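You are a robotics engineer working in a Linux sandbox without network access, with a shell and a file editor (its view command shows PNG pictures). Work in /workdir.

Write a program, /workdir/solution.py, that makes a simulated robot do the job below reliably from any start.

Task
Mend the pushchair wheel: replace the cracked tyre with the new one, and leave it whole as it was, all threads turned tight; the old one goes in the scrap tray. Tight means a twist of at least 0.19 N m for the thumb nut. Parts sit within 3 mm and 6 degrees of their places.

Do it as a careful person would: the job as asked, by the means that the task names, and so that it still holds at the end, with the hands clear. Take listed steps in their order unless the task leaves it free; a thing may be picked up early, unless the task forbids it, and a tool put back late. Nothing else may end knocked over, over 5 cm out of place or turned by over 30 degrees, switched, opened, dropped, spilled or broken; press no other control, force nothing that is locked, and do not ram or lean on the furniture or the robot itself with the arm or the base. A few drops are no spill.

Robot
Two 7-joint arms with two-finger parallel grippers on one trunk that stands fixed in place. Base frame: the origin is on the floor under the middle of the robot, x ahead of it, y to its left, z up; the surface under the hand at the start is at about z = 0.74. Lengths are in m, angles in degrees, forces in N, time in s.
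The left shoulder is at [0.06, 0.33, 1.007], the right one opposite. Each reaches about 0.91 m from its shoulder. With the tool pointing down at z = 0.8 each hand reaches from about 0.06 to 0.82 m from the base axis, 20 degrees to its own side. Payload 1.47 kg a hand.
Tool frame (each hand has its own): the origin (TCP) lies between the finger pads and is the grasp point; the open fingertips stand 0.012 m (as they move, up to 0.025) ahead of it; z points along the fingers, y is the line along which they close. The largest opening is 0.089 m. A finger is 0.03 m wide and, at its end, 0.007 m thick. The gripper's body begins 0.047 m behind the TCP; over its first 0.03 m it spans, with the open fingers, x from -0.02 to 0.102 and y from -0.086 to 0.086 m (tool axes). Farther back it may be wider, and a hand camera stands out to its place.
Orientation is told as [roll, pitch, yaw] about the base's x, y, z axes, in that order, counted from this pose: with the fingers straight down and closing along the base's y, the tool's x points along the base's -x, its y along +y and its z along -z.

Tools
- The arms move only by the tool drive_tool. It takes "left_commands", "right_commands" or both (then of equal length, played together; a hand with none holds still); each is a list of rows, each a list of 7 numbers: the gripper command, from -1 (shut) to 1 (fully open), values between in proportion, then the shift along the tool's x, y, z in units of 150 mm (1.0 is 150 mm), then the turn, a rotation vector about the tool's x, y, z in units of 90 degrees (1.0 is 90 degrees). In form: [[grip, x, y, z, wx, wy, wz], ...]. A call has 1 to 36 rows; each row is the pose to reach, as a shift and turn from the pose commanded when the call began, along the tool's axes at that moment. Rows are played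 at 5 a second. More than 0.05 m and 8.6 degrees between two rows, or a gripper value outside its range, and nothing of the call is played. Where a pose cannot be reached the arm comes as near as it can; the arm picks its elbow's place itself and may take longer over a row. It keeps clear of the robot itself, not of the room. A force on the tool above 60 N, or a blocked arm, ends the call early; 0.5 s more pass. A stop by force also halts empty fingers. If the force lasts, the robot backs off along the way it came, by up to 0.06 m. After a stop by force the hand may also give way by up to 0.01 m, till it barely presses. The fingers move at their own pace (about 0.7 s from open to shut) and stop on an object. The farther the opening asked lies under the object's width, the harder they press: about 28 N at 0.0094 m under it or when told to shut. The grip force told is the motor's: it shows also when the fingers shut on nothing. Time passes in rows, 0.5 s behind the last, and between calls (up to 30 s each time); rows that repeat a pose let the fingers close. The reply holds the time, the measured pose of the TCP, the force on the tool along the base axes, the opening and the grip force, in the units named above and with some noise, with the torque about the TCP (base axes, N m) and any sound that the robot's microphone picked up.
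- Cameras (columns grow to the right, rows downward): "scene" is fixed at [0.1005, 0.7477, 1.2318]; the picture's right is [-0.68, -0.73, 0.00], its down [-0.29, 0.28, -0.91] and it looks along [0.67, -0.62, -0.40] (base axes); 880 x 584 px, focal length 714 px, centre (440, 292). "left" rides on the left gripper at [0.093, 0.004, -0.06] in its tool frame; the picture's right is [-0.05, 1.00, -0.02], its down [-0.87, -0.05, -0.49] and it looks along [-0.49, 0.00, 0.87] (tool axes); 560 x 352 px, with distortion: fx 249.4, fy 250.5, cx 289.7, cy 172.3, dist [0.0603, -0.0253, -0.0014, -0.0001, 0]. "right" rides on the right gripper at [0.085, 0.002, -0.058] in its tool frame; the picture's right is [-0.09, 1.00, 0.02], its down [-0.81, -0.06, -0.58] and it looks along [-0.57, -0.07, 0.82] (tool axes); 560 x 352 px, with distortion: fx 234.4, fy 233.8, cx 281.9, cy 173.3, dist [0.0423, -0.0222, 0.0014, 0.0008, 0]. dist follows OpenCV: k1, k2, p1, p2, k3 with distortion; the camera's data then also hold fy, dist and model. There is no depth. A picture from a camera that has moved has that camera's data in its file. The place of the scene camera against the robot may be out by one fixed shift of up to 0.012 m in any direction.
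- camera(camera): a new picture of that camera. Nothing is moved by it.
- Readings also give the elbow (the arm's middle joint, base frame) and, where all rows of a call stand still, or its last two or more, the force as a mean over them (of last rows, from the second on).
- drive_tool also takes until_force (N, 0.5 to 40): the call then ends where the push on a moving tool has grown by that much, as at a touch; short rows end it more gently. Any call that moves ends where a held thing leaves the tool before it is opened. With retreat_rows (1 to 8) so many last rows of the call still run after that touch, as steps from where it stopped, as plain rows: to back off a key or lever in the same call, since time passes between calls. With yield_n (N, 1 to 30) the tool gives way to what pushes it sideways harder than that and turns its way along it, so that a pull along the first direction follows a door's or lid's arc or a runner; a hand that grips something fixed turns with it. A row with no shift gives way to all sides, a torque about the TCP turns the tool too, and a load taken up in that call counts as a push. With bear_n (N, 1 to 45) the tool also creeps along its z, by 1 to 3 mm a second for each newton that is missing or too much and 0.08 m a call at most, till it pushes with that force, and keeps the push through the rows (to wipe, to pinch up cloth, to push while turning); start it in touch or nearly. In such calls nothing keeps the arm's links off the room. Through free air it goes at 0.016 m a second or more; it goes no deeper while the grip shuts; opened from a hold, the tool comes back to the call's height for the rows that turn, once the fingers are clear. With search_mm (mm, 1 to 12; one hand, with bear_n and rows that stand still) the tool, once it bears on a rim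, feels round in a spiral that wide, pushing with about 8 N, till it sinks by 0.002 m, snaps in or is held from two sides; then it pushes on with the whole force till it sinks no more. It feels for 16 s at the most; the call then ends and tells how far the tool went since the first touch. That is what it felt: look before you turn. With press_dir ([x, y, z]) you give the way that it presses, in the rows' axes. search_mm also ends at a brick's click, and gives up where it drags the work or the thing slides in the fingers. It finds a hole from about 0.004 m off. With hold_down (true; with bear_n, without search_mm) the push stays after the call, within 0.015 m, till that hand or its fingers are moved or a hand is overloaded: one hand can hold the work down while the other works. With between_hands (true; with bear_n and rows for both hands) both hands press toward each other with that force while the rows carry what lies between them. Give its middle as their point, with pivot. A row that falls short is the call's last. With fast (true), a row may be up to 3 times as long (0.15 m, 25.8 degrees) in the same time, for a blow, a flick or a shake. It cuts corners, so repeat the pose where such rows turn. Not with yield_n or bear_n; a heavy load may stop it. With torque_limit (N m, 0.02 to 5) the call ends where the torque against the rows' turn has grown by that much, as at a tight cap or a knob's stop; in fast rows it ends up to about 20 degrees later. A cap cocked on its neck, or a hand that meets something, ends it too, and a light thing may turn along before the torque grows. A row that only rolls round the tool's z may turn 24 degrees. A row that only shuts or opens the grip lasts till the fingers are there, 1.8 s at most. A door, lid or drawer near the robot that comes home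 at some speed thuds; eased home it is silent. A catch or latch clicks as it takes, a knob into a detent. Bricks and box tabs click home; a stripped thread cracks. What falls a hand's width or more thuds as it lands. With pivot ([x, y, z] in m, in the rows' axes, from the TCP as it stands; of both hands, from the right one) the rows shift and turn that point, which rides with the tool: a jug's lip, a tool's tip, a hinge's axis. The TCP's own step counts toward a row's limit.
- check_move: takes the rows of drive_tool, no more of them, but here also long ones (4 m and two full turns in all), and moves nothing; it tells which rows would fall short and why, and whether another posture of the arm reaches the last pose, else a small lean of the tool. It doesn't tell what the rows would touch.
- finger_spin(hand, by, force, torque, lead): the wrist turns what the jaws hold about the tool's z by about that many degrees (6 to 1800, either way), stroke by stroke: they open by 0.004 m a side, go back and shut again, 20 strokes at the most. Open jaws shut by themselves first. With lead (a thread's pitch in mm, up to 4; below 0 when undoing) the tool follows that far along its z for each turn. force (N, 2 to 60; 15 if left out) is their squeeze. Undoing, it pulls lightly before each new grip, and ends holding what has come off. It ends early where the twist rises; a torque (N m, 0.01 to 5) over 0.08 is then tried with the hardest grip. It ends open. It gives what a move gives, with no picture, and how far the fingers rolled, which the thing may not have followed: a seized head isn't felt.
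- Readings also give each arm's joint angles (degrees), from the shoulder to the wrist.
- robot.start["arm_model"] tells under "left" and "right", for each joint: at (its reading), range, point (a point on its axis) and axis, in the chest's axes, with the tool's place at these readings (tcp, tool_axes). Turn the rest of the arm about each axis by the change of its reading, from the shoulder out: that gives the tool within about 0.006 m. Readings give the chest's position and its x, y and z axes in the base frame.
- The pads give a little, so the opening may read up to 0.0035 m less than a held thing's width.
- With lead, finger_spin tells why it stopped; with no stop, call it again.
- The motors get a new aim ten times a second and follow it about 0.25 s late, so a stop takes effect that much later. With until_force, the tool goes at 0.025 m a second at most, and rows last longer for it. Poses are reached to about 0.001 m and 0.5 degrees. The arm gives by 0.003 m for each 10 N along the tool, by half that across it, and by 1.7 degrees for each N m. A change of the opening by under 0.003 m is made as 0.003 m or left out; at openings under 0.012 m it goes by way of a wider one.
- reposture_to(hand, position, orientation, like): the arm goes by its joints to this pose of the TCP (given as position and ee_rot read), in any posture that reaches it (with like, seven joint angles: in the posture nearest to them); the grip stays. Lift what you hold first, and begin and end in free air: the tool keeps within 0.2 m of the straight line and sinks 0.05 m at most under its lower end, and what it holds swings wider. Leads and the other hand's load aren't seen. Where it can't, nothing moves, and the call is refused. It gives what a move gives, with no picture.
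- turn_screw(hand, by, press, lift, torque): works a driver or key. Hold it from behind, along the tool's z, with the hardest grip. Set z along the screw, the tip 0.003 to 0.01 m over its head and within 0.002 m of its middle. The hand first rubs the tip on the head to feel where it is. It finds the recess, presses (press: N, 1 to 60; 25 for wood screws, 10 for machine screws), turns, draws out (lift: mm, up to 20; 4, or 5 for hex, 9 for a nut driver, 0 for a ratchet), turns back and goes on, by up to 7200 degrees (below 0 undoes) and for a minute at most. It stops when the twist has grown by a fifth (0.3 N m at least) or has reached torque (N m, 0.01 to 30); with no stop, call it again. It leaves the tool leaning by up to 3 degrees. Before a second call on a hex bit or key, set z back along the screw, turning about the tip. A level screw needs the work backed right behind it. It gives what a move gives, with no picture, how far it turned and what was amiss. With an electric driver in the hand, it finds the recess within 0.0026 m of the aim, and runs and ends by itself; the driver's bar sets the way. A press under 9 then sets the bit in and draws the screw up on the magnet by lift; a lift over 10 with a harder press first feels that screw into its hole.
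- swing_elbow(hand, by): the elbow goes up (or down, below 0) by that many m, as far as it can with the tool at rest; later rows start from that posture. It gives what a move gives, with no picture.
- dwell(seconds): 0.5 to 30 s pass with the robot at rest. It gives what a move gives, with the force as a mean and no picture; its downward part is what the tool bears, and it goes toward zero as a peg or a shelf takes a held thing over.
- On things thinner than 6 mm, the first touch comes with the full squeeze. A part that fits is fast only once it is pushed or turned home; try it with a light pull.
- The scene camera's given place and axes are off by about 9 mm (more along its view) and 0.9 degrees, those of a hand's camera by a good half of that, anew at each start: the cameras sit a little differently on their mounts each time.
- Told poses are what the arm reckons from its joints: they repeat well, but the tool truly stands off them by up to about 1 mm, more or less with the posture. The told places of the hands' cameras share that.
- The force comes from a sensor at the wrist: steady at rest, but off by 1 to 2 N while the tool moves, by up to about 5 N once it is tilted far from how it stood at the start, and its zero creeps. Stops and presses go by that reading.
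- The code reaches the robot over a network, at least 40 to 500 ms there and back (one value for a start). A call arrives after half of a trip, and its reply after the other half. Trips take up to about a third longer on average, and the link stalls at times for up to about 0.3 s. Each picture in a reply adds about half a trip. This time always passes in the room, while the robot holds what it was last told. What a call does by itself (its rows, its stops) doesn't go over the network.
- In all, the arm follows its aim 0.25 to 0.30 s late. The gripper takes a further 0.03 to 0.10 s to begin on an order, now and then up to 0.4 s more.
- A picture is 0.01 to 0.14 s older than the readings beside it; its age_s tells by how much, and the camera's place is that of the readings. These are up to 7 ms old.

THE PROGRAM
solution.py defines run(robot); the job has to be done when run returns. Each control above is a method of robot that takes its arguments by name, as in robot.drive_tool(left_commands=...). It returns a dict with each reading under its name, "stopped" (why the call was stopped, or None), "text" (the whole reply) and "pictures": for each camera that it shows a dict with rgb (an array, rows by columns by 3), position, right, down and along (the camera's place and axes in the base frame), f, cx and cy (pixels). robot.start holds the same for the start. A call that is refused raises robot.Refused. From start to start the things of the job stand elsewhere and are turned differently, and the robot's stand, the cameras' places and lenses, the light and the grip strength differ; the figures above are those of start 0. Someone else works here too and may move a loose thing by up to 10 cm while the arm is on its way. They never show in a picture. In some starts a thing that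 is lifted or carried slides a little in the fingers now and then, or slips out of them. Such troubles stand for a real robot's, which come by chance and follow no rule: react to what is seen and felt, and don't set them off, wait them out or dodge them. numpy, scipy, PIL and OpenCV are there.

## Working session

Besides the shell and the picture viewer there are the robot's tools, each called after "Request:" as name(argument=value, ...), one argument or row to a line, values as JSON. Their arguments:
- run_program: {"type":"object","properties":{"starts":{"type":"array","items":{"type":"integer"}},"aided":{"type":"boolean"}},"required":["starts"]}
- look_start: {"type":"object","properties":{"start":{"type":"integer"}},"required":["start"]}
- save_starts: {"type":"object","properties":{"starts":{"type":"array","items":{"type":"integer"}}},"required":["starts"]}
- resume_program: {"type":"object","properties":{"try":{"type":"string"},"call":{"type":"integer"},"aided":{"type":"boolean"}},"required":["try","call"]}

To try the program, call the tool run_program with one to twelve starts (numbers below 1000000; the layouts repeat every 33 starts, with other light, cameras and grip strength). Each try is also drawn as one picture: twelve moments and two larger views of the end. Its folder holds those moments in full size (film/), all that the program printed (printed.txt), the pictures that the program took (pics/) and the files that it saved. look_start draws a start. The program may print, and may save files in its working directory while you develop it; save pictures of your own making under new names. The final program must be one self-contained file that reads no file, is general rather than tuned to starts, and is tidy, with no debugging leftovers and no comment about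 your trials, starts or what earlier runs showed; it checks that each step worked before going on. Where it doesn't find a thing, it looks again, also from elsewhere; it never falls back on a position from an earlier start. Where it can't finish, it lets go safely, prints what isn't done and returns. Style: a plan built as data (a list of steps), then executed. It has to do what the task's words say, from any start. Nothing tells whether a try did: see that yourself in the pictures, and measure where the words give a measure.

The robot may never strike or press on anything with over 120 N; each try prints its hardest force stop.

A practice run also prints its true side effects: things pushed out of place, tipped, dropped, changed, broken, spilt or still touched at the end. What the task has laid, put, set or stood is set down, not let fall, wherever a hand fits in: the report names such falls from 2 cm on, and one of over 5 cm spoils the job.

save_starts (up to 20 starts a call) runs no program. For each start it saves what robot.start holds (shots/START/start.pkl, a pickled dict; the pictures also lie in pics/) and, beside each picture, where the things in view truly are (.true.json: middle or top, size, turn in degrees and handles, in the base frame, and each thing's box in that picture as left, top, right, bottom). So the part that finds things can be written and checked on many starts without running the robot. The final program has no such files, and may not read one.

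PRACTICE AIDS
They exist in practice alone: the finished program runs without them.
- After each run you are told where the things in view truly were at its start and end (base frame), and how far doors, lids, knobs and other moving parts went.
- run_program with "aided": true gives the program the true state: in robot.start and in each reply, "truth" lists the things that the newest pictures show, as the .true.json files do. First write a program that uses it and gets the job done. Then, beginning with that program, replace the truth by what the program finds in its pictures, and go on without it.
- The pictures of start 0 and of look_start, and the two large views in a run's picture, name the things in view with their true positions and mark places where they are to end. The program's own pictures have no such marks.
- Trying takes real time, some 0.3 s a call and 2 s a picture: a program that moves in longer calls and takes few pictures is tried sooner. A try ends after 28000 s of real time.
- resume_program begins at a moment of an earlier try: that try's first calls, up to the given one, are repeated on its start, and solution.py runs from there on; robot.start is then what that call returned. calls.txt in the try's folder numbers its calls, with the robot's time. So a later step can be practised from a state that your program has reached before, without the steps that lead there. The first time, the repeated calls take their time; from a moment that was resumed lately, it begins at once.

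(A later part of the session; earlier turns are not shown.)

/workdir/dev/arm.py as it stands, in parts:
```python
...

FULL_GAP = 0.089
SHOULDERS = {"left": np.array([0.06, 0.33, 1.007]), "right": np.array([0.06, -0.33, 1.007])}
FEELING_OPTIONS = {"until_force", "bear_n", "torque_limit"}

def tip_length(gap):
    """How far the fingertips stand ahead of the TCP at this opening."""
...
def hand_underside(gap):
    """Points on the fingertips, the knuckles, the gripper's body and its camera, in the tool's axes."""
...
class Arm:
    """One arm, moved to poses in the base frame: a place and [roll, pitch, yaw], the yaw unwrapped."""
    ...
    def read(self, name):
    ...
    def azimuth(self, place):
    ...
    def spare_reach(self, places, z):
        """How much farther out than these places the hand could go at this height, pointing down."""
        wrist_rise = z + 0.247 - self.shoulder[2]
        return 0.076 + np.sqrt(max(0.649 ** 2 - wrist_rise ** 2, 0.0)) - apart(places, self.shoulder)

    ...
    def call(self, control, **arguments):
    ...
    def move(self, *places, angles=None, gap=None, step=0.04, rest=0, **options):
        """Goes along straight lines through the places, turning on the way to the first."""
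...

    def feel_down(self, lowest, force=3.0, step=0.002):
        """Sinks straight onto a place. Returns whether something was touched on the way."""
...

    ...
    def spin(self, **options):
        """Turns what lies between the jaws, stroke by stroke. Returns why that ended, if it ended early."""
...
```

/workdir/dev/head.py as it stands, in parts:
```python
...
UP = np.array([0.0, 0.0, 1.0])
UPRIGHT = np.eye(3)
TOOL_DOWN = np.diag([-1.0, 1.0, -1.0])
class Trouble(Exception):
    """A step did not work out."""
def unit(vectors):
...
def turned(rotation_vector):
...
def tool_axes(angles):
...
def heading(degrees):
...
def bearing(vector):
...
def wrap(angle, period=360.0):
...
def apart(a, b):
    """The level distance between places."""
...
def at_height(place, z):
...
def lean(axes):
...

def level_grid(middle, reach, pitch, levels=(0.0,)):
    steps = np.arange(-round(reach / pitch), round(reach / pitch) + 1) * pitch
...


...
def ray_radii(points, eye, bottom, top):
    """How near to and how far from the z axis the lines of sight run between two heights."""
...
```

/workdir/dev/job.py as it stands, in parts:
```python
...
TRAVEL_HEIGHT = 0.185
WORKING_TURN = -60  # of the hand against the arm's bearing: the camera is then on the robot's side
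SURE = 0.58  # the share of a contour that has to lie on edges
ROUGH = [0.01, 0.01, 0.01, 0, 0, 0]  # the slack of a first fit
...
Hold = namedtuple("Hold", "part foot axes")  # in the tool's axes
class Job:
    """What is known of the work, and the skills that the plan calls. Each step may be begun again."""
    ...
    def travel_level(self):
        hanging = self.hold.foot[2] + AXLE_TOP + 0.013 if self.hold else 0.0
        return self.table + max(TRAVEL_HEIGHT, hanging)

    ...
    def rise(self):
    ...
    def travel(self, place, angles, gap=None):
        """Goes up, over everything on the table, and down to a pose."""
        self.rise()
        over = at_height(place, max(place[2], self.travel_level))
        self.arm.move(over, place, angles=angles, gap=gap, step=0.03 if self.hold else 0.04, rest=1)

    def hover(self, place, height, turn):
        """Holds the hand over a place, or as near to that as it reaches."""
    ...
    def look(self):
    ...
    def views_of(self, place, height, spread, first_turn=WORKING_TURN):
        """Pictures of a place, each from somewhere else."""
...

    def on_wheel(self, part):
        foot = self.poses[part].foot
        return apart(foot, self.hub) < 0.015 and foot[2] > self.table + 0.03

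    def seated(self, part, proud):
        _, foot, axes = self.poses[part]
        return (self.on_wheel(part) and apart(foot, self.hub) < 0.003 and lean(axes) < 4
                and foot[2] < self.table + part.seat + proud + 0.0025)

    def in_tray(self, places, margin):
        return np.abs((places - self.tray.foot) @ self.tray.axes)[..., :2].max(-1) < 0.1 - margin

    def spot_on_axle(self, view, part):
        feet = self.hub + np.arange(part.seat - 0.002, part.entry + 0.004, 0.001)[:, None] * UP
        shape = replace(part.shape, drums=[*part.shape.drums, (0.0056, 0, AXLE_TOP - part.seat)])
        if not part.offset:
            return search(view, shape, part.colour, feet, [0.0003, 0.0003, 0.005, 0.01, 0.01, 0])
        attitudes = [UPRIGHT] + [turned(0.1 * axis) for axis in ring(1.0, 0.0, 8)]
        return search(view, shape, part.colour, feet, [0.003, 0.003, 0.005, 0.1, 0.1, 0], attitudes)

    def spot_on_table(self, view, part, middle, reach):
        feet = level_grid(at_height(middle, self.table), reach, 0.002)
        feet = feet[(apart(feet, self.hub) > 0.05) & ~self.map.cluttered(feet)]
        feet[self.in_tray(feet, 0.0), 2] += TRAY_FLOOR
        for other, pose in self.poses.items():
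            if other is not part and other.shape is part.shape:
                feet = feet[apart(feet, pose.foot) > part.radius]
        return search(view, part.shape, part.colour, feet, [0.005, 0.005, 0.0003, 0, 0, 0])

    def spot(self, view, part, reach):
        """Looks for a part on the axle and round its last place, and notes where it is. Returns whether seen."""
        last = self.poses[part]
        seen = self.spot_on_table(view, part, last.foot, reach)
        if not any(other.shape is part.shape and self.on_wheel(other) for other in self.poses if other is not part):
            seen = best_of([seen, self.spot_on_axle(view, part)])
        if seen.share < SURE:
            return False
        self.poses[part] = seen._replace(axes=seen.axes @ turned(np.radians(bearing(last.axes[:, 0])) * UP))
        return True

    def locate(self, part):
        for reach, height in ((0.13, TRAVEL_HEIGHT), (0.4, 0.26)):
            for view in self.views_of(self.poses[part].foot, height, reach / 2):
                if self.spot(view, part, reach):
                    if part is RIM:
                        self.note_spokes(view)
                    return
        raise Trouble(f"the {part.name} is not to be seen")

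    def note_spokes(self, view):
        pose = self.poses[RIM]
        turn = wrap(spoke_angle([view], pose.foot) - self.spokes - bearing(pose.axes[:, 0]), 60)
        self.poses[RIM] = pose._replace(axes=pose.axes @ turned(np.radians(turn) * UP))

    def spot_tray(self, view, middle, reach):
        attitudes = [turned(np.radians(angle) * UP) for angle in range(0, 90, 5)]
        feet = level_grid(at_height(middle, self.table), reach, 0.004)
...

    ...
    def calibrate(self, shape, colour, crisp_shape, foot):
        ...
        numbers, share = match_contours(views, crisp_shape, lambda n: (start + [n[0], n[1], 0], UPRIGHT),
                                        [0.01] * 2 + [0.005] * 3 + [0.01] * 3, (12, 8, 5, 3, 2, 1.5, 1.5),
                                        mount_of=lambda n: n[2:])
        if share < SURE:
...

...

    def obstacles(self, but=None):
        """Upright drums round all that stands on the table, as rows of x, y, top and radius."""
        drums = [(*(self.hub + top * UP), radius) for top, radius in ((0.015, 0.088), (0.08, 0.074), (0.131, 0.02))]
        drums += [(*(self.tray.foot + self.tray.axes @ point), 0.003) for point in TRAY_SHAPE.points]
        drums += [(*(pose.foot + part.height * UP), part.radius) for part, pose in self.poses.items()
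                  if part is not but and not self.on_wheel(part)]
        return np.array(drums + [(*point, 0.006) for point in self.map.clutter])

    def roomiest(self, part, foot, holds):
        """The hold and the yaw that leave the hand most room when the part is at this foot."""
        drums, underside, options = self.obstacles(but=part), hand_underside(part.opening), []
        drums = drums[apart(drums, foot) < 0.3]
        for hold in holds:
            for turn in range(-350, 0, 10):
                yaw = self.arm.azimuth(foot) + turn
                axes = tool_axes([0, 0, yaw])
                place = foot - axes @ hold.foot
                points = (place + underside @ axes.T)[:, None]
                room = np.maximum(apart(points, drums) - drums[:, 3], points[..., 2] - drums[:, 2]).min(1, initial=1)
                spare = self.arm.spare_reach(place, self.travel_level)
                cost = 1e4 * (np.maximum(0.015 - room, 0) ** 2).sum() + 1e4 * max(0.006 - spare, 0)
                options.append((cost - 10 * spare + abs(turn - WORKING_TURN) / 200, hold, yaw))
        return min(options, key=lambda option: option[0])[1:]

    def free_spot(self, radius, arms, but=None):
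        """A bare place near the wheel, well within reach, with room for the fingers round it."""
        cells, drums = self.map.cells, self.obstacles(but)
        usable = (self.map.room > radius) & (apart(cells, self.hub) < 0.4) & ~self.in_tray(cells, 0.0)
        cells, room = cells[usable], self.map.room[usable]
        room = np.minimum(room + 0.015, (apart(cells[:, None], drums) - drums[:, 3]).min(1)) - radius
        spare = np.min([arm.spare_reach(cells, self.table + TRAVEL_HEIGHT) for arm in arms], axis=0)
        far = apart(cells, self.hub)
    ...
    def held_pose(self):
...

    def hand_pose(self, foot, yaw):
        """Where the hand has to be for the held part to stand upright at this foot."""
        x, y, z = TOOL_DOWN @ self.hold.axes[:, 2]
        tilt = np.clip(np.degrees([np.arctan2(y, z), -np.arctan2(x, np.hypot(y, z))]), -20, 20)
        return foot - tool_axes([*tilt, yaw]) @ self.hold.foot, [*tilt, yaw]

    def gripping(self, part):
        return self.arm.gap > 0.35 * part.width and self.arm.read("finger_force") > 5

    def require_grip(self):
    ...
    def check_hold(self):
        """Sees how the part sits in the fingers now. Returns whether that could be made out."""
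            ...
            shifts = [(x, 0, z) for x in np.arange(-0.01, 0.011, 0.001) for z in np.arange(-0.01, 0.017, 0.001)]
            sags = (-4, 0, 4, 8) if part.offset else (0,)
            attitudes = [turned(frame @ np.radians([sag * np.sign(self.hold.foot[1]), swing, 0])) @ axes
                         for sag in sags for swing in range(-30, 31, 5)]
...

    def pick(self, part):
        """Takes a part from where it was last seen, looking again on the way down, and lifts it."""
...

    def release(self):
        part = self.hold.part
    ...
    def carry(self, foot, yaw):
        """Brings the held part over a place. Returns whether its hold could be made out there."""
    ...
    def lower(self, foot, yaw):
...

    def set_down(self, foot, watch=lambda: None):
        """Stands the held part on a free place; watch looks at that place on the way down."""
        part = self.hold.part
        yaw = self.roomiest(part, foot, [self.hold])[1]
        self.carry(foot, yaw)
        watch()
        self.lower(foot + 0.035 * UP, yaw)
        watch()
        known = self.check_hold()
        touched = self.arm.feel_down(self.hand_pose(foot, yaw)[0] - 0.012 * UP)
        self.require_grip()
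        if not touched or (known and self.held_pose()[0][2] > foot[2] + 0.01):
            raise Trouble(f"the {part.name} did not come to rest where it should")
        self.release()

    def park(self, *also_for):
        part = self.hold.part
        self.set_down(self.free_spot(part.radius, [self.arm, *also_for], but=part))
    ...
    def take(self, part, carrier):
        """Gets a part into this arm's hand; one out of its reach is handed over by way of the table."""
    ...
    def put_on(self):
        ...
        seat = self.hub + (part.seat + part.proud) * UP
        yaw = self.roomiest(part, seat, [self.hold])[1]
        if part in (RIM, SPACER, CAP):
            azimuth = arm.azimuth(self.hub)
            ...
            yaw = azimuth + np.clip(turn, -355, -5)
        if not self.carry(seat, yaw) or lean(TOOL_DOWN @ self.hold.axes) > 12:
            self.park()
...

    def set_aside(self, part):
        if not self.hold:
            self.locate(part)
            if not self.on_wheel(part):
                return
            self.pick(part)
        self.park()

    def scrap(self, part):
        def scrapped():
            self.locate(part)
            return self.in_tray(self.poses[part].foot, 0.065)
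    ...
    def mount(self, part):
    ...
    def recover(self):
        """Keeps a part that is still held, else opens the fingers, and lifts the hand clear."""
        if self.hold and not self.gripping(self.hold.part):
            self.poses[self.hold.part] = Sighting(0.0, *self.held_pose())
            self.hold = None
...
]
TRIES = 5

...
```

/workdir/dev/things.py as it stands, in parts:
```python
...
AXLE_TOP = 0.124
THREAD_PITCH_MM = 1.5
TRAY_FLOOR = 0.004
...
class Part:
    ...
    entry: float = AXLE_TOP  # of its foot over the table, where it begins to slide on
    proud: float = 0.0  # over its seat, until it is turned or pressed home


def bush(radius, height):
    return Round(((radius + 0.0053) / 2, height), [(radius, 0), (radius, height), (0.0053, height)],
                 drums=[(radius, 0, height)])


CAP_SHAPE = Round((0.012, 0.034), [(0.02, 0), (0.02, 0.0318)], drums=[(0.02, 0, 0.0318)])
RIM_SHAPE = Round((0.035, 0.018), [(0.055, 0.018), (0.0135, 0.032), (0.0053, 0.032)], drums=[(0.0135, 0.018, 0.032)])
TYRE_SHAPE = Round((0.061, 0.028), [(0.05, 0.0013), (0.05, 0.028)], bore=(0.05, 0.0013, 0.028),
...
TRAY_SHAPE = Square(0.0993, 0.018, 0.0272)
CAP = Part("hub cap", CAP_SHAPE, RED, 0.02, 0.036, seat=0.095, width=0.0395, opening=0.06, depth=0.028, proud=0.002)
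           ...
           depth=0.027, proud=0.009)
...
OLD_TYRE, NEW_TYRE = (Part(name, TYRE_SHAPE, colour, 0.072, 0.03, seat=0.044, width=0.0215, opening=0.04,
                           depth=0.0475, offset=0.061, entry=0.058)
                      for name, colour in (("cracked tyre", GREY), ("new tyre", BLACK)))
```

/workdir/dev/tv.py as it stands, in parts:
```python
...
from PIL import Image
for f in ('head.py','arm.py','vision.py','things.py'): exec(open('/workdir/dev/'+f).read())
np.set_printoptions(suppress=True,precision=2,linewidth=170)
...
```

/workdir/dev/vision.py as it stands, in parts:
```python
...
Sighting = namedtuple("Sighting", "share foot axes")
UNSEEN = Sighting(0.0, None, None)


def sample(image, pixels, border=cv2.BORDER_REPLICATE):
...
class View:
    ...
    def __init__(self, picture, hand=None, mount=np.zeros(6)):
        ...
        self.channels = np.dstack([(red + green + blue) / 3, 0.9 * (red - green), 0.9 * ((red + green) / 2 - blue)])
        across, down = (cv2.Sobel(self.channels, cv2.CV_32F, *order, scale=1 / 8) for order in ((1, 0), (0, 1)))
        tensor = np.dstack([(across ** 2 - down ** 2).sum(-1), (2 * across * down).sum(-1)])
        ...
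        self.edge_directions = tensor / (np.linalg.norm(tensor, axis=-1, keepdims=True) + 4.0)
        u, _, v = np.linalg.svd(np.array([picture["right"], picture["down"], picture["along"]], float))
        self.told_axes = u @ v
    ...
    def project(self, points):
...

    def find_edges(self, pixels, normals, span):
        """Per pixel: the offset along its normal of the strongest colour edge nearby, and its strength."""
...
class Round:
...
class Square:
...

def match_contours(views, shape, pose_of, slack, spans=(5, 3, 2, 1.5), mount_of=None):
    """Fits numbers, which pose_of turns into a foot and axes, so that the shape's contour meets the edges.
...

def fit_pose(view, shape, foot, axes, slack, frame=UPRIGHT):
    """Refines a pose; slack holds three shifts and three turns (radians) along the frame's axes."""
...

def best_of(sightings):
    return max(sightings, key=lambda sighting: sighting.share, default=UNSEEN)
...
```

```bash
cd /workdir/dev; cat > ed.py <<'EOF'
def sub(f, old, new):
    s=open(f).read(); assert s.count(old)==1,(f,old,s.count(old)); open(f,'w').write(s.replace(old,new))
def between(f, a, b, new):
    s=open(f).read(); i=s.index(a); j=s.index(b,i); open(f,'w').write(s[:i]+new+s[j:])
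EOF
mkdir -p bak1; cp head.py arm.py vision.py things.py job.py debug.py bak1/; python3 - <<'EOF'
from ed import *
sub('head.py','''def level_grid(''','''def tipped(toward, degrees):
    """The turn that tips the z axis toward a bearing."""
    return turned(np.radians(degrees) * heading(toward + 90))


def spun(degrees):
    return turned(np.radians(degrees) * UP)


def level_grid(''')
sub('arm.py','''    def feel_down(''','''    def raise_elbow(self):
        """Brings an elbow that has strayed sideways back over the line from the shoulder to the hand."""
        if abs(np.cross(heading(self.azimuth(self.place)), self.read("elbow") - self.shoulder)[2]) > 0.04:
            self.call("swing_elbow", hand=self.side, by=0.2)

    def feel_down(''')
sub('arm.py','''        wrist_rise = z + 0.247 - self.shoulder[2]''','''        wrist_rise = z + HAND_LENGTH - self.shoulder[2]''')
sub('arm.py','''FULL_GAP = 0.089
''','''FULL_GAP = 0.089
HAND_LENGTH = 0.247
''')
between('vision.py','''        across, down = (cv2.Sobel''','''        u, _, v =''','')
sub('vision.py','''    def find_edges(''','''    def edge_directions(self, blur):
        """Per pixel, twice the angle across the edge, as a vector that is short where the edge is faint."""
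        across, down = (cv2.Sobel(self.channels, cv2.CV_32F, *order, scale=1 / 8) for order in ((1, 0), (0, 1)))
        tensor = np.dstack([(across ** 2 - down ** 2).sum(-1), (2 * across * down).sum(-1)])
        tensor = cv2.GaussianBlur(tensor, (0, 0), blur)
        return tensor / (np.linalg.norm(tensor, axis=-1, keepdims=True) + 4.0)

    def find_edges(''')
between('vision.py','def fit_pose(','def best_of','''def fit_pose(view, shape, foot, axes, slack, frame=UPRIGHT, spans=NEAR):
    """Refines a pose; slack holds three shifts and three turns (radians) along the frame's axes."""
    def pose_of(numbers):
        return foot + frame @ numbers[:3], turned(frame @ numbers[3:]) @ axes

    numbers, share = match_contours([view], shape, pose_of, np.maximum(slack, 1e-5), spans)
    return Sighting(share, *pose_of(numbers))


def where_coloured(view, mask, feet, face):
    """The feet at which five or more of the face's points show the mask's colour."""
    misses = np.zeros(len(feet))
    for point in face:
        misses += 1 - sample(mask, view.project(feet + point), cv2.BORDER_CONSTANT)
        feet, misses = (kept[misses < len(face) - 4.2] for kept in (feet, misses))
    return feet


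def search(view, shape, colour, feet, slack, attitudes=(UPRIGHT,), frame=UPRIGHT, coarse=False):
    """Tries the shape at all these feet where its colour shows, and refines the likeliest poses."""
    blur, stride, kept, spans = (2.5, 3, 16, FAR) if coarse else (0.8, 1, 4, NEAR)
    mask, directions, likely = view.coloured(**colour), view.edge_directions(blur), []
    for axes in attitudes:
        places = where_coloured(view, mask, feet, shape.face @ axes.T)
        tiles = np.floor(places[:, :2] / 0.05) @ [1, 1000]
        for tile in (places[tiles == number] for number in np.unique(tiles)):
            points, tangents = (v[::stride] @ axes.T for v in shape.contour((view.position - tile.mean(0)) @ axes))
            ends = [view.project(tile.mean(0) + points + length * tangents) for length in (0, 1e-4)]
            x, y = unit(ends[1] - ends[0]).T
            edges = sample(directions, view.project(tile[:, None] + points), cv2.BORDER_CONSTANT)
            scores = (edges * np.stack([y * y - x * x, -2 * x * y], -1)).sum(-1).mean(-1)
            likely.append(Sighting(scores.max(), tile[scores.argmax()], axes))
    likely.sort(key=lambda sighting: -sighting.share)
    return best_of(fit_pose(view, shape, foot, axes, slack, frame, spans)
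                   for score, foot, axes in likely[:kept] if score > 0.12)


''')
sub('vision.py','slack, spans=(5, 3, 2, 1.5), mount_of=None','slack, spans, mount_of=None')
sub('vision.py','''UNSEEN = Sighting(0.0, None, None)
''','''UNSEEN = Sighting(0.0, None, None)
NEAR, FAR = (5, 3, 2, 1.5), (12, 8, 5, 3, 2, 1.5, 1.5)  # how many pixels off a contour edges are sought, round by round
''')
sub('job.py','(12, 8, 5, 3, 2, 1.5, 1.5),\n                                        mount_of','FAR, mount_of')
sub('things.py','''over its seat, until it is turned or pressed home
''','''over its seat, until it is turned or pressed home

    def droop(self, axes):
        """How far its lowest point lies under its foot in this attitude."""
        return self.radius * np.hypot(*axes[:2, 2]) + self.height * max(-axes[2, 2], 0.0)

    def turned_over(self, pose):
        return pose._replace(foot=pose.foot + self.height * pose.axes[:, 2], axes=pose.axes * [1, -1, -1])
''')
sub('things.py','''RIM_SHAPE =''','''CAP_MOUTH = Round((0.018, 0), [(0.0165, 0)])
RIM_SHAPE =''')

f='job.py'
between(f,'SURE = 0.58','ROUGH =','''SURE, FAIR = 0.6, 0.48  # the share of a contour that has to lie on edges: anywhere, and in a known place
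TOPPLED = 45  # the lean from which on a part has to be stood up again
''')
sub(f,'''        hanging = self.hold.foot[2] + AXLE_TOP + 0.013 if self.hold else 0.0
        return self.table + max(TRAVEL_HEIGHT, hanging)''','''        hanging = self.hold.foot[2] + self.hold.part.droop(self.held_pose()[1]) if self.hold else 0.0
        return self.table + max(TRAVEL_HEIGHT, AXLE_TOP + 0.011 + hanging)''')
sub(f,'''        self.rise()
        over =''','''        self.rise()
        self.arm.raise_elbow()
        over =''')
between(f,'    def on_wheel(','    def seated(','''    def on_wheel(self, part):
        """Whether the axle runs through the part."""
        foot = self.poses[part].foot
        return apart(foot, self.hub) < max(0.012, 0.85 * part.offset) and foot[2] > self.table + 0.02

    def on_table(self, part):
        _, foot, axes = self.poses[part]
        return abs(foot[2] - self.table) < 0.003 and lean(axes) < 8 and not self.in_tray(foot, -part.radius / 2)

''')
between(f,'    def spot_on_axle(','    def note_spokes(','''    def spot_on_axle(self, view, part):
        feet = self.hub + np.arange(part.seat - 0.002, part.entry + 0.004, 0.001)[:, None] * UP
        shape = replace(part.shape, drums=[*part.shape.drums, (0.0056, 0, AXLE_TOP - part.seat)])
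        if not part.offset:
            return search(view, shape, part.colour, feet, [0.0003, 0.0003, 0.005, 0.01, 0.01, 0])
        attitudes = [UPRIGHT] + [tipped(toward, 6) for toward in range(0, 360, 45)]
        return search(view, shape, part.colour, self.vacant(part, feet), [0.003, 0.003, 0.005, 0.1, 0.1, 0], attitudes)

    def vacant(self, part, feet):
        """The feet at which a part would not be mistaken for another of its shape."""
        for other, pose in self.poses.items():
            if other is not part and other.shape is part.shape:
                feet = feet[apart(feet, pose.foot) > 0.03]
        return feet

    def ground(self, view, middle, reach):
        """A fine grid on the table and the tray's floor, as far as the wheel does not hide them."""
        feet = level_grid(at_height(middle, self.table), reach, 0.002)
        feet = feet[ray_radii(feet - self.hub, view.position - self.hub, 0.0, 0.06)[0] > 0.055]
        feet[self.in_tray(feet, 0.0), 2] += TRAY_FLOOR
        return feet

    def spot_standing(self, view, part, reach):
        feet = self.vacant(part, self.ground(view, self.poses[part].foot, reach))
        on_table = search(view, part.shape, part.colour, feet, [0.005, 0.005, 0.0003, 0, 0, 0])
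        return best_of(seen for seen, least in ((on_table, SURE), (self.spot_on_axle(view, part), FAIR))
                       if seen.share > least)

    def spot_again(self, view, part, pose):
        slack = [0.003, 0.003, 0.05 * part.radius, 0.03, 0.03, 0.05 * (lean(pose.axes) > TOPPLED)]
        seen = fit_pose(view, part.shape, pose.foot, pose.axes, slack)
        return seen if seen.share > FAIR else UNSEEN

    def spot_fallen(self, view, part, reach):
        """Looks for a large part that leans on something, or a small one on its side or on top of the wheel."""
        middle = self.poses[part].foot
        if part.radius > 0.05:
            feet = self.vacant(part, level_grid(at_height(middle, self.table), reach, 0.006, np.arange(0, 0.1, 0.02)))
            attitudes = [tipped(toward, by) for by, apart_by in ((0, 360), (15, 60), (30, 30))
                         for toward in range(0, 360, apart_by)]
            seen = search(view, part.shape, part.colour, feet, [0.02] * 3 + [0.3, 0.3, 0], attitudes, coarse=True)
            return seen if seen.share > FAIR and seen.foot[2] > self.table - 0.005 else UNSEEN
        feet = self.ground(view, middle, reach) + part.radius * UP
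        attitudes = [tipped(toward, 90) for toward in range(0, 360, 15)]
        lying = search(view, part.shape, part.colour, feet, [0.005, 0.005, 0.0005, 0, 0, 0.2], attitudes)
        feet = level_grid(self.hub, 0.066, 0.0015, (0.078,))
        attitudes = attitudes[::2] + [UPRIGHT] + [tipped(toward, 15) for toward in range(0, 360, 60)]
        seen = best_of([lying] + [search(view, part.shape, part.colour,
                                         feet[apart(feet, self.hub) > 0.02] + part.droop(axes) * UP,
                                         [0.005, 0.005, 0.002] + [0.15] * 3, [axes]) for axes in attitudes])
        return seen if seen.share > SURE + 0.1 else UNSEEN

    def tell_ends(self, view, seen):
        """The cap's outline is much the same either way round: its open end tells which way it lies."""
        facing = unit(view.position - seen.foot - CAP.height / 2 * seen.axes[:, 2]) @ seen.axes[:, 2]
        mouth_first = CAP.turned_over(seen) if facing > 0 else seen
        mouth = fit_pose(view, CAP_MOUTH, mouth_first.foot, mouth_first.axes, [0.002] * 3 + [0] * 3)
        if abs(facing) < 0.3:
            return UNSEEN
        return mouth_first if mouth.share > SURE else CAP.turned_over(mouth_first)

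    def note(self, part, seen):
        """Keeps a sighting; how a round part is turned about its axis is carried over from before."""
        tilt = tipped(bearing(seen.axes[:, 2]), lean(seen.axes))
        self.poses[part] = seen._replace(axes=tilt @ spun(bearing(self.poses[part].axes[:, 0])))

    def confirmed(self, part, seen):
        """Whether a part is where it was expected, or else shows in its new place from another side as well."""
        if np.linalg.norm(seen.foot - self.poses[part].foot) < 0.015:
            return True
        first = self.arm.yaw - self.arm.azimuth(self.arm.aim)
        for turn in (-20, -110, -200):
            if abs(turn - first) > 35:
                self.hover(seen.foot, TRAVEL_HEIGHT, turn)
                if self.spot_again(self.look(), part, seen).share > 0.8 * seen.share:
                    return True
        return False

    def locate(self, part):
        for reach, height in ((0.13, TRAVEL_HEIGHT), (0.4, 0.26)):
            for view in self.views_of(self.poses[part].foot, height, reach / 2):
                for spot in (self.spot_standing, self.spot_fallen):
                    seen = spot(view, part, reach)
                    if seen.share and part is CAP and apart(seen.foot, self.hub) > 0.005:
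                        seen = self.tell_ends(view, seen)
                    if seen.share and self.confirmed(part, seen):
                        self.note(part, seen)
                        return self.note_spokes(view) if part is RIM else None
        raise Trouble(f"the {part.name} is not to be seen")

''')
sub(f,'pose.axes @ turned(np.radians(turn) * UP))','pose.axes @ spun(turn))')
sub(f,'[turned(np.radians(angle) * UP) for angle in range(0, 90, 5)]','[spun(angle) for angle in range(0, 90, 5)]')
between(f,'    def obstacles(','    def free_spot(','''    def obstacles(self, but=None):
        """Upright drums round all that stands on the table, as rows of x, y, top and radius."""
        drums = [(*(self.hub + top * UP), radius) for top, radius in STAND]
        drums += [(*(self.tray.foot + self.tray.axes @ point), 0.003) for point in TRAY_SHAPE.points]
        drums += [(*(pose.foot + part.height * UP), part.radius) for part, pose in self.poses.items() if part is not but]
        return np.array(drums + [(*point, 0.006) for point in self.map.clutter])

    def yaws(self, place):
        """The yaws that the wrist allows at a place."""
        return self.arm.azimuth(place) + np.arange(-350, 0, 10)

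    def roomiest(self, part, hand_poses):
        """The (place, angles) that leave the hand most room while it handles this part."""
        drums, underside = self.obstacles(but=part), hand_underside(part.opening)
        drums = drums[apart(drums, hand_poses[0][0]) < 0.33]

        def cost(hand_pose):
            place, angles = hand_pose
            axes = tool_axes(angles)
            points = (place + underside @ axes.T)[:, None]
            room = np.maximum(apart(points, drums) - drums[:, 3], points[..., 2] - drums[:, 2]).min(1, initial=1)
            spare = self.arm.spare_reach(place - HAND_LENGTH * axes[:, 2], self.travel_level)
            awkward = abs(angles[2] - self.arm.azimuth(place) - WORKING_TURN) / 200 - 10 * min(spare, 0.1)
            return 1e4 * ((np.maximum(0.015 - room, 0) ** 2).sum() + max(0.006 - spare, 0)) + awkward + angles[1] / 20

        return min(hand_poses, key=cost)

    def roomiest_yaw(self, foot):
        return self.roomiest(self.hold.part, [self.hand_pose(foot, yaw) for yaw in self.yaws(foot)])[1][2]

''')
sub('things.py','THREAD_PITCH_MM =','STAND = [(0.015, 0.088), (0.058, 0.055), (AXLE_TOP, 0.01)]  # (top, radius) of its plate, the inner rim and the axle\nTHREAD_PITCH_MM =')
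between(f,'    def hand_pose(','    def gripping(','''    def hand_pose(self, foot, yaw):
        """Where the hand has to be for the held part to stand on this place, as nearly upright as it can."""
        x, y, z = TOOL_DOWN @ self.hold.axes[:, 2]
        angles = [*np.clip(np.degrees([np.arcsin(y), -np.arctan2(x, z)]), -22, [22, 48]), yaw]
        axes = tool_axes(angles)
        return foot + self.hold.part.droop(axes @ self.hold.axes) * UP - axes @ self.hold.foot, angles

''')
sub(f,'(-4, 0, 4, 8) if','(-8, -4, 0, 4, 8) if')
sub(f,'[sag * np.sign(self.hold.foot[1]), swing, 0]','[sag, swing, 0]')
between(f,'    def pick(self','    def release(','''    def grasps(self, part):
        """The hand's poses that take a part as it lies: along its axis, or so that it can be tipped upright."""
        _, foot, axes = self.poses[part]
        axis, yaws = axes[:, 2] if lean(axes) > 4 else UP, self.yaws(foot)
        if lean(axes) < TOPPLED:
            for yaw in yaws:
                x, y, z = axis @ spun(yaw)
                angles = [-np.degrees(np.arcsin(y)), np.degrees(np.arctan2(x, z)), yaw]
                for side in {part.offset, -part.offset}:
                    yield foot - tool_axes(angles) @ [0, side, part.depth], angles
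            return
        if lean(axes) < 180 - TOPPLED:
            yaws = [yaws.mean() + wrap(bearing(axis) + end - yaws.mean()) for end in ((180,) if part is CAP else (0, 180))]
        middle = foot + part.height / 2 * axis
        for angles in ([0, pitch, yaw] for pitch in (-22, 0, 20) for yaw in yaws):
            across, _, along = tool_axes(angles).T
            level = foot[2] - part.droop(axes) + 0.002 + 0.015 * abs(across[2]) - tip_length(part.width) * along[2]
            yield middle + along * (level - middle[2]) / along[2], angles

    def reach_for(self, part):
        """Sets the open fingers round a part, looking again on the way down."""
        before = self.poses[part]
        place, angles = self.roomiest(part, list(self.grasps(part)))
        clear = part.height + tip_length(part.opening) - part.depth + (0.022 if lean(before.axes) > TOPPLED else 0.01)
        back = -clear * tool_axes(angles)[:, 2]
        self.travel(at_height(place + back, self.travel_level), angles, part.opening)
        if self.on_table(part) or self.seated(part, part.proud):
            self.arm.move(place + back, rest=1)
            seen = self.spot_standing(self.look(), part, 0.02)
        elif self.arm.feel_down(place + back, 8, step=0.02):
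            raise Trouble(f"the hand met something on the way to the {part.name}")
        else:
            seen = self.spot_again(self.look(), part, before)
        if not seen.share or np.linalg.norm(seen.foot - before.foot) > 0.008:
            raise Trouble(f"the {part.name} is no longer where it was")
        self.note(part, seen)
        if self.seated(part, 0.0) and not part.offset:
            self.note(part, seen._replace(foot=self.hub + part.seat * UP))
        _, foot, axes = self.poses[part]
        place = place + foot - before.foot
        self.arm.move(place + back, place, step=0.004, until_force=4)
        if np.linalg.norm(self.arm.place - place) > 0.0035:
            raise Trouble(f"the fingers met something on the way to the {part.name}")
        if fit_pose(self.look(), part.shape, foot, axes, [0.002] * 3 + [0] * 3).share < 0.4:
            raise Trouble(f"the {part.name} is not between the fingers")

    def pick(self, part):
        """Takes a part from where it was last seen, and lifts it."""
        arm = self.arm
        self.reach_for(part)
        in_hand = (self.poses[part].foot - arm.place) @ arm.axes
        if part is NUT and self.on_wheel(NUT):
            self.unscrew()
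        else:
            arm.move(gap=0)
        if not self.gripping(part) or abs(arm.gap - part.width) > 0.005:
            raise Trouble(f"the fingers did not get hold of the {part.name}")
        in_hand[1] = np.copysign(part.offset, in_hand[1])
        self.hold = Hold(part, in_hand, arm.axes.T @ self.poses[part].axes)
        start, way = arm.aim, self.way_out(part)
        if way and arm.move(*(start + way), step=0.004, until_force=12):
            self.require_grip()
            arm.move(start, step=0.004, until_force=20)
            self.release()
            raise Trouble(f"the {part.name} caught on something")
        self.rise()
        self.check_hold()

    def way_out(self, part):
        """The shifts that free a part from the wheel before it is lifted straight up."""
        _, foot, axes = self.poses[part]
        if part.offset and self.seated(part, 0.0):
            # A tyre tips in the fingers, and wedges on the inner rim unless it is eased toward its far side.
            inward = heading(bearing(foot - self.arm.aim))
            return [0.001 * inward + 0.014 * UP, 0.007 * inward + 0.026 * UP]
        if part.offset and self.on_wheel(part):
            return [0.045 * axes[:, 2]]
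        if foot[2] < self.table + 0.04 and apart(foot, self.hub) < part.radius + 0.075:
            return [0.005 * UP, 0.005 * UP + 0.02 * heading(bearing(foot - self.hub))]
        return []

    def follow_nut(self):
        """Sets the open fingers level with the nut, wherever it stands on its thread."""
        seen = self.spot_on_axle(self.look(), NUT)
        if seen.share > SURE:
            self.poses[NUT] = seen
        self.arm.move(at_height(self.hub, self.poses[NUT].foot[2] + NUT.depth),
                      angles=[0, 0, self.arm.yaw], gap=NUT.opening, step=0.005)

    def unscrew(self):
        for by, force in [(360, 60)] + [(1800, 40)] * 6:
            if not self.seated(NUT, NUT.proud - 0.004):
                # A nut that was let go at the very end of its thread catches there until it is turned forward.
                self.arm.spin(by=150, force=20, lead=THREAD_PITCH_MM)
            if "come off" in self.arm.spin(by=-by, force=force, lead=-THREAD_PITCH_MM):
                return
            self.follow_nut()
        raise Trouble("the thumb nut does not come off")

''')
between(f,'    def set_down(','    def park(','''    def set_down(self, foot, watch=lambda: None):
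        """Stands the held part on a free place; watch looks at that place on the way down."""
        part, yaw = self.hold.part, self.roomiest_yaw(foot)
        self.carry(foot, yaw)
        watch()
        self.lower(foot + 0.04 * UP, yaw)
        watch()
        known = self.check_hold()
        place = self.hand_pose(foot, yaw)[0]
        touched = self.arm.feel_down(place - 0.012 * UP)
        self.require_grip()
        if not touched or (known and self.arm.place[2] > place[2] + 0.012):
            self.map.clutter = np.vstack([self.map.clutter, foot + 0.03 * UP])
            raise Trouble(f"the {part.name} did not come to rest where it should")
        self.release()

''')
sub(f,'''        yaw = self.roomiest(part, seat, [self.hold])[1]
''','''        yaw = self.roomiest_yaw(seat)
''')
sub(f,'''        if not self.carry(seat, yaw) or lean(TOOL_DOWN @ self.hold.axes) > 12:''','''        if self.askew() or not self.carry(seat, yaw) or self.askew():''')
sub(f,'''    def gripping(''','''    def askew(self):
        return lean(TOOL_DOWN @ self.hold.axes) > 12

    def gripping(''')
between(f,'    def set_aside(','    def scrap(','''    def set_aside(self, part):
        if not self.hold:
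            self.locate(part)
            if self.on_table(part):
                return
        self.take(part, self.main)
        self.park()
        if not self.on_table(part):
            raise Trouble(f"the {part.name} does not stand on the table")

''')
sub(f,'''        if self.hold and not self.gripping(self.hold.part):
''','''        if self.hold and (not self.gripping(self.hold.part)
                          or self.arm.move(at_height(self.arm.aim, self.travel_level), until_force=20)):
''')
sub(f,'''"""Keeps a part that is still held, else opens the fingers, and lifts the hand clear."""''','''"""Lifts the hand clear: with the part if that is still held and comes freely, else with open fingers."""''')
sub(f,'TRIES = 5','TRIES = 8')
sub('things.py','offset=0.061','offset=0.0588')
EOF
cat > debug.py <<'EOF'


# ---------------------------------------------------------------- DEBUG (not in the final file)
import pickle as _pickle, traceback as _tb, time as _time
np.set_printoptions(suppress=True, precision=1, linewidth=200)
_T = {}; _N = [0]; _J = []; _LAST = [None]; _EL = {}
_NAME = {'spacer': 'axle spacer'}
def _now(): return _J[0].arm.readings['time'] if _J else 0
def _log(*a):
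    with open('log.txt', 'a') as f: print('[%4.0f]' % _now(), *a, file=f)
def _terr(part, foot, axes):
    t = _T.get(_NAME.get(part.name, part.name))
    if not t: return ''
    if foot is None: return 'true %s tilt %s' % ((t['centre'] - _J[0].hub) * 1000, t['tilt'])
    return 'err %s tilt %s yaw %s' % ((foot + part.height / 2 * axes[:, 2] - t['centre']) * 1000, t['tilt'], t['yaw'])
def _look(self):
    arm = self.arm
    r = self.robot.camera(camera=arm.side)
    for t in r.get('truth') or []: _T[t['name']] = t
    pic = r['pictures'][arm.side]
    tag = [f.name for f in _tb.extract_stack() if f.name not in ('_look', 'w', '<genexpr>', 'views_of')][-1]
    _pickle.dump({'tag': tag, 'cam': arm.side, 'pic': pic, 'place': arm.place, 'axes': arm.axes, 'gap': arm.gap, 'truth': dict(_T), 'z0': self.table,
                  'now': [t['name'] for t in r.get('truth') or []], 'poses': {p.name: tuple(s) for p, s in self.poses.items()}, 'tray': self.tray and tuple(self.tray),
                  'hub': self.hub, 'mount': arm.mount, 'hold': self.hold and (self.hold.part.name, self.hold.foot, self.hold.axes)}, open('v%03d_%s.pkl' % (_N[0], tag), 'wb'))
    _N[0] += 1
    return View(pic, (arm.place, arm.axes, arm.gap), arm.mount)
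Job.look = _look
def _after(cls, name, fn):
    old = getattr(cls, name)
    def w(self, *a, **k):
        t = _time.process_time(); r = old(self, *a, **k); _LAST[0] = _time.process_time() - t; fn(self, r, *a, **k); return r
    setattr(cls, name, w)
def _init(self, r, robot):
    _J.append(self)
    for t in robot.start.get('truth') or []: _T[t['name']] = t
_after(Job, '__init__', _init)
def _call(self, r, control, **k):
    e = self.read('elbow'); o = abs(e[1])
    if o > max(_EL.get(self.side, 0) + 0.02, 0.42): _EL[self.side] = o; _log('ELBOW', self.side, e * 100, self.read('joint angles'), self.place * 100)
    ex = [x for x in r['text'].split('\n') if x and not x.startswith(('left_', 'right_', 'time', 'chest', 'truth', 'hardest press', 'stops so far')) and 'joints allow' not in x]
    if control == 'swing_elbow': return _log('swing')
    if control != 'drive_tool' or 'bear_n' in k or [x for x in ex if 'push on the tool' not in x and 'grew' not in x and not x.startswith('stopped in row')]:
        _log(control, [q for q in k if 'commands' not in q and control == 'drive_tool'], ex, 'p', (self.place - _J[0].hub) * 1000, 'yaw %.0f' % self.yaw, 'F', self.read('contact_force'), 'gap %.1f' % (self.gap * 1000))
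_after(Arm, 'call', _call)
_after(Arm, 'feel_down', lambda s, r, low, *a, **k: _log('feel', r, 'rel', (s.place - low) * 1000, 'h %.1f' % (1000 * (s.place[2] - _J[0].table)), 'F', s.read('contact_force'), 'gap %.1f' % (s.gap * 1000)))
def _seen(name):
    def f(s, r, v, p, *a):
        p = p if isinstance(p, Part) else CAP
        _log('v%03d' % (_N[0] - 1), name, p.name, bool(r.share), '%.2f' % r.share, *(((r.foot - s.hub) * 1000, 'lean %.1f' % lean(r.axes)) if r.share else ()), _terr(p, r.foot, r.axes), '(%.0fs)' % _LAST[0] if _LAST[0] > 1.5 else '')
    _after(Job, name, f)
for _n in ('spot_standing', 'spot_again', 'spot_fallen', 'tell_ends'): _seen(_n)
_after(Job, 'spot_tray', lambda s, r, *a: _log('v%03d' % (_N[0] - 1), 'tray', r, *(('%.2f' % s.tray.share, (s.tray.foot - s.hub) * 1000, 'scrap' in _T and (s.tray.foot - _T['scrap']['top'])[:2] * 1000) if r else ())))
_fp = fit_pose; _SH = []
def fit_pose(*a, **k):
    r = _fp(*a, **k); _SH.append(r.share); return r
_ch = Job.check_hold
def _check(s):
    del _SH[:]; r = _ch(s); x, y, z = TOOL_DOWN @ s.hold.axes[:, 2]
    _log('v%03d' % (_N[0] - 1), 'hold', s.hold.part.name, r, '%.2f/%.2f' % (_SH[0], max(_SH)), s.hold.foot * 1000, 'lean', np.degrees([y, np.arctan2(x, z)]), 'gap %.1f' % (s.arm.gap * 1000), _terr(s.hold.part, *s.held_pose()))
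    return r
Job.check_hold = _check
_after(Job, 'reach_for', lambda s, r, p: _log('v%03d' % (_N[0] - 1), 'between', p.name, '%.2f' % _SH[-1]))
_after(Job, 'roomiest', lambda s, r, p, h: _log('roomiest', p.name, (r[0] - s.hub) * 1000, np.array(r[1]) - [0, 0, s.arm.azimuth(r[0])]))
_after(Job, 'calibrate', lambda s, r, *a: _log('cal', s.arm.side, r[0] * 1000, s.arm.mount[:3] * 1000, np.degrees(s.arm.mount[3:]), 'hub cap' in _T and (r[0] - [*_T['hub cap']['centre'][:2], _T['new tyre']['foot_top_z'][0]]) * 1000))
def _map(s, r):
    n = 101; im = np.clip(s.map.room * 3000, 0, 255).reshape(n, n); im = np.dstack([im] * 3).astype(np.uint8)
    im.reshape(-1, 3)[cKDTree(s.map.cells[:, :2]).query(s.map.clutter[:, :2])[1]] = (0, 0, 255); cv2.imwrite('map.png', cv2.resize(im[::-1, ::-1], None, fx=3, fy=3, interpolation=cv2.INTER_NEAREST))
_after(Job, 'survey', _map)
_att = attempt
def attempt(job, title, action, *a):
    _log('==', title)
    def act(job, *a):
        try: (getattr(Job, action.__name__, action) if action.__name__ != 'w' else action)(job, *a)
        except BaseException as e:
            _log('TROUBLE', e, [f.name for f in _tb.extract_tb(e.__traceback__) if f.name not in ('w', 'act', 'move', 'play', '_play')]); raise
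    return _att(job, title, act, *a)
EOF
cat > drops.py <<'EOF'

# ---------------------------------------------------------------- practice only: let parts fall on purpose
_play0 = Arm.play; _D = {'hold': None, 'left': None, 'count': {}, 'step': None, 'rng': None}
_att1 = attempt
def attempt(job, title, action, *a):
    if title not in ('lift the hand clear', 'let go'): _D['step'] = title
    import io, contextlib
    with contextlib.redirect_stdout(io.StringIO()): return _att1(job, title, action, *a)
def _play(self, poses, **options):
    job = _J[0]
    if _D['rng'] is None: _D['rng'] = np.random.default_rng(int(abs(self.place[0]) * 1e6) + SEED)
    if not job.hold: _D['hold'] = None
    elif _D['hold'] is None:
        _D['hold'] = True
        _D['left'] = _D['rng'].uniform(0.04, 0.3) if _D['count'].get(_D['step'], 0) < DROPS and not job.askew() else 99
    if job.hold and not options:
        way = np.cumsum([np.linalg.norm(b[0] - a[0]) for a, b in zip([(self.aim,)] + poses, poses)])
        if way[-1] > _D['left']:
            k = int(np.argmax(way > _D['left'])); _D['left'] = 99
            _D['count'][_D['step']] = _D['count'].get(_D['step'], 0) + 1
            _play0(self, poses[:k + 1])
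            _log('DROP', job.hold.part.name, (job.held_pose()[0] - job.hub) * 1000)
            self.grip = 2 * (self.gap + 0.012) / FULL_GAP - 1
            _play0(self, poses[k + 1:k + 3] or [poses[k]]); self.grip = -1.0; _play0(self, [(self.aim, self.aim_angles)])
            raise Trouble('dropped on purpose')
        _D['left'] -= way[-1]
    return _play0(self, poses, **options)
Arm.play = _play
EOF
cat > build.sh <<'EOF'
#!/bin/bash
cd /workdir/dev
cat head.py arm.py vision.py things.py job.py > ../solution.py
[ "$1" = final ] || cat debug.py >> ../solution.py
[ "$1" = drops ] && { cat drops.py; echo "DROPS, SEED, TRIES = $2, $3, 10"; } >> ../solution.py
python3 -c "import ast;ast.parse(open('/workdir/solution.py').read())" && (python3 -m pyflakes ../solution.py 2>/dev/null; wc -l ../solution.py)
awk 'length>120{print FILENAME": "FNR" too long"}' head.py arm.py vision.py things.py job.py
EOF
./build.sh drops 2 0; sed -i 's/ spot (\.\*) (True|False) (\[\\d\.\]+) \\\[/ spot_standing (.*) (True|False) ([\\d.]+) \\[/' st.py; grep spot_st st.py
```

```text
1393 ../solution.py
vision.py: 136 too long
job.py: 240 too long
job.py: 332 too long
        m=re.search(r'(v\d+) spot_standing (.*) (True|False) ([\d.]+) \[(.*?)\]',l)
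```

Request:
run_program(
  starts=[3,21],
  aided=true,
)

```text
start 3: the program ran to its end; ended at 394 s after 213 calls; force stops 0; side effects: none; picture: runs/018_start3/film.png
truly, at the start (base frame, m): inner rim middle [0.646, 0.207, 0.786], turned -78.0 degrees; new tyre middle [0.699, -0.06, 0.752], turned 0.0 degrees; outer rim middle [0.646, 0.207, 0.813], turned -78.0 degrees; hub cap middle [0.646, 0.207, 0.85], turned -78.0 degrees; cracked tyre middle [0.646, 0.207, 0.796], turned -78.0 degrees; scrap top [0.609, 0.429, 0.741], turned -92.0 degrees; scrap tray middle [0.609, 0.429, 0.751], turned -92.0 degrees
truly, at the end (base frame, m): inner rim middle [0.646, 0.207, 0.786], turned -78.0 degrees; new tyre middle [0.699, -0.06, 0.752], turned 0.0 degrees; outer rim middle [0.646, 0.207, 0.813], turned -78.0 degrees; axle spacer middle [0.646, 0.207, 0.834], turned -78.0 degrees; thumb nut middle [0.646, 0.207, 0.846], turned -78.0 degrees; hub cap middle [0.55, 0.046, 0.757], turned -146.0 degrees; cracked tyre middle [0.646, 0.207, 0.796], turned -78.0 degrees; scrap top [0.609, 0.429, 0.741], turned -92.0 degrees
Not done: pull the hub cap off; unscrew the thumb nut; take the spacer off; take the outer rim off; put the cracked tyre in the scrap tray; fit the new tyre; fit the outer rim; fit the spacer; fit the thumb nut and turn it tight; fit the hub cap and press it home; take the hands clear

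start 21: the program ran to its end; ended at 729 s after 192 calls; force stops 0; side effects: none; picture: runs/018_start21/film.png
truly, at the start (base frame, m): new tyre middle [0.503, -0.362, 0.752], turned 87.0 degrees; outer rim middle [0.609, -0.168, 0.813], turned -90.0 degrees; hub cap middle [0.609, -0.168, 0.85], turned -90.0 degrees; cracked tyre middle [0.609, -0.168, 0.796], turned -90.0 degrees; scrap top [0.558, 0.098, 0.741], turned -90.0 degrees; scrap tray middle [0.558, 0.098, 0.751], turned -90.0 degrees
truly, at the end (base frame, m): new tyre middle [0.503, -0.362, 0.752], turned 87.0 degrees; outer rim middle [0.609, -0.168, 0.813], turned -90.0 degrees; axle spacer middle [0.609, -0.168, 0.834], turned -90.0 degrees; thumb nut middle [0.609, -0.168, 0.846], turned -90.0 degrees; hub cap middle [0.311, -0.067, 0.755], turned -95.0 degrees; cracked tyre middle [0.609, -0.168, 0.796], turned -90.0 degrees; scrap top [0.558, 0.098, 0.741], turned -90.0 degrees
Not done: pull the hub cap off; unscrew the thumb nut; take the spacer off; take the outer rim off; put the cracked tyre in the scrap tray; fit the new tyre; fit the outer rim; fit the spacer; fit the thumb nut and turn it tight; fit the hub cap and press it home; take the hands clear
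```

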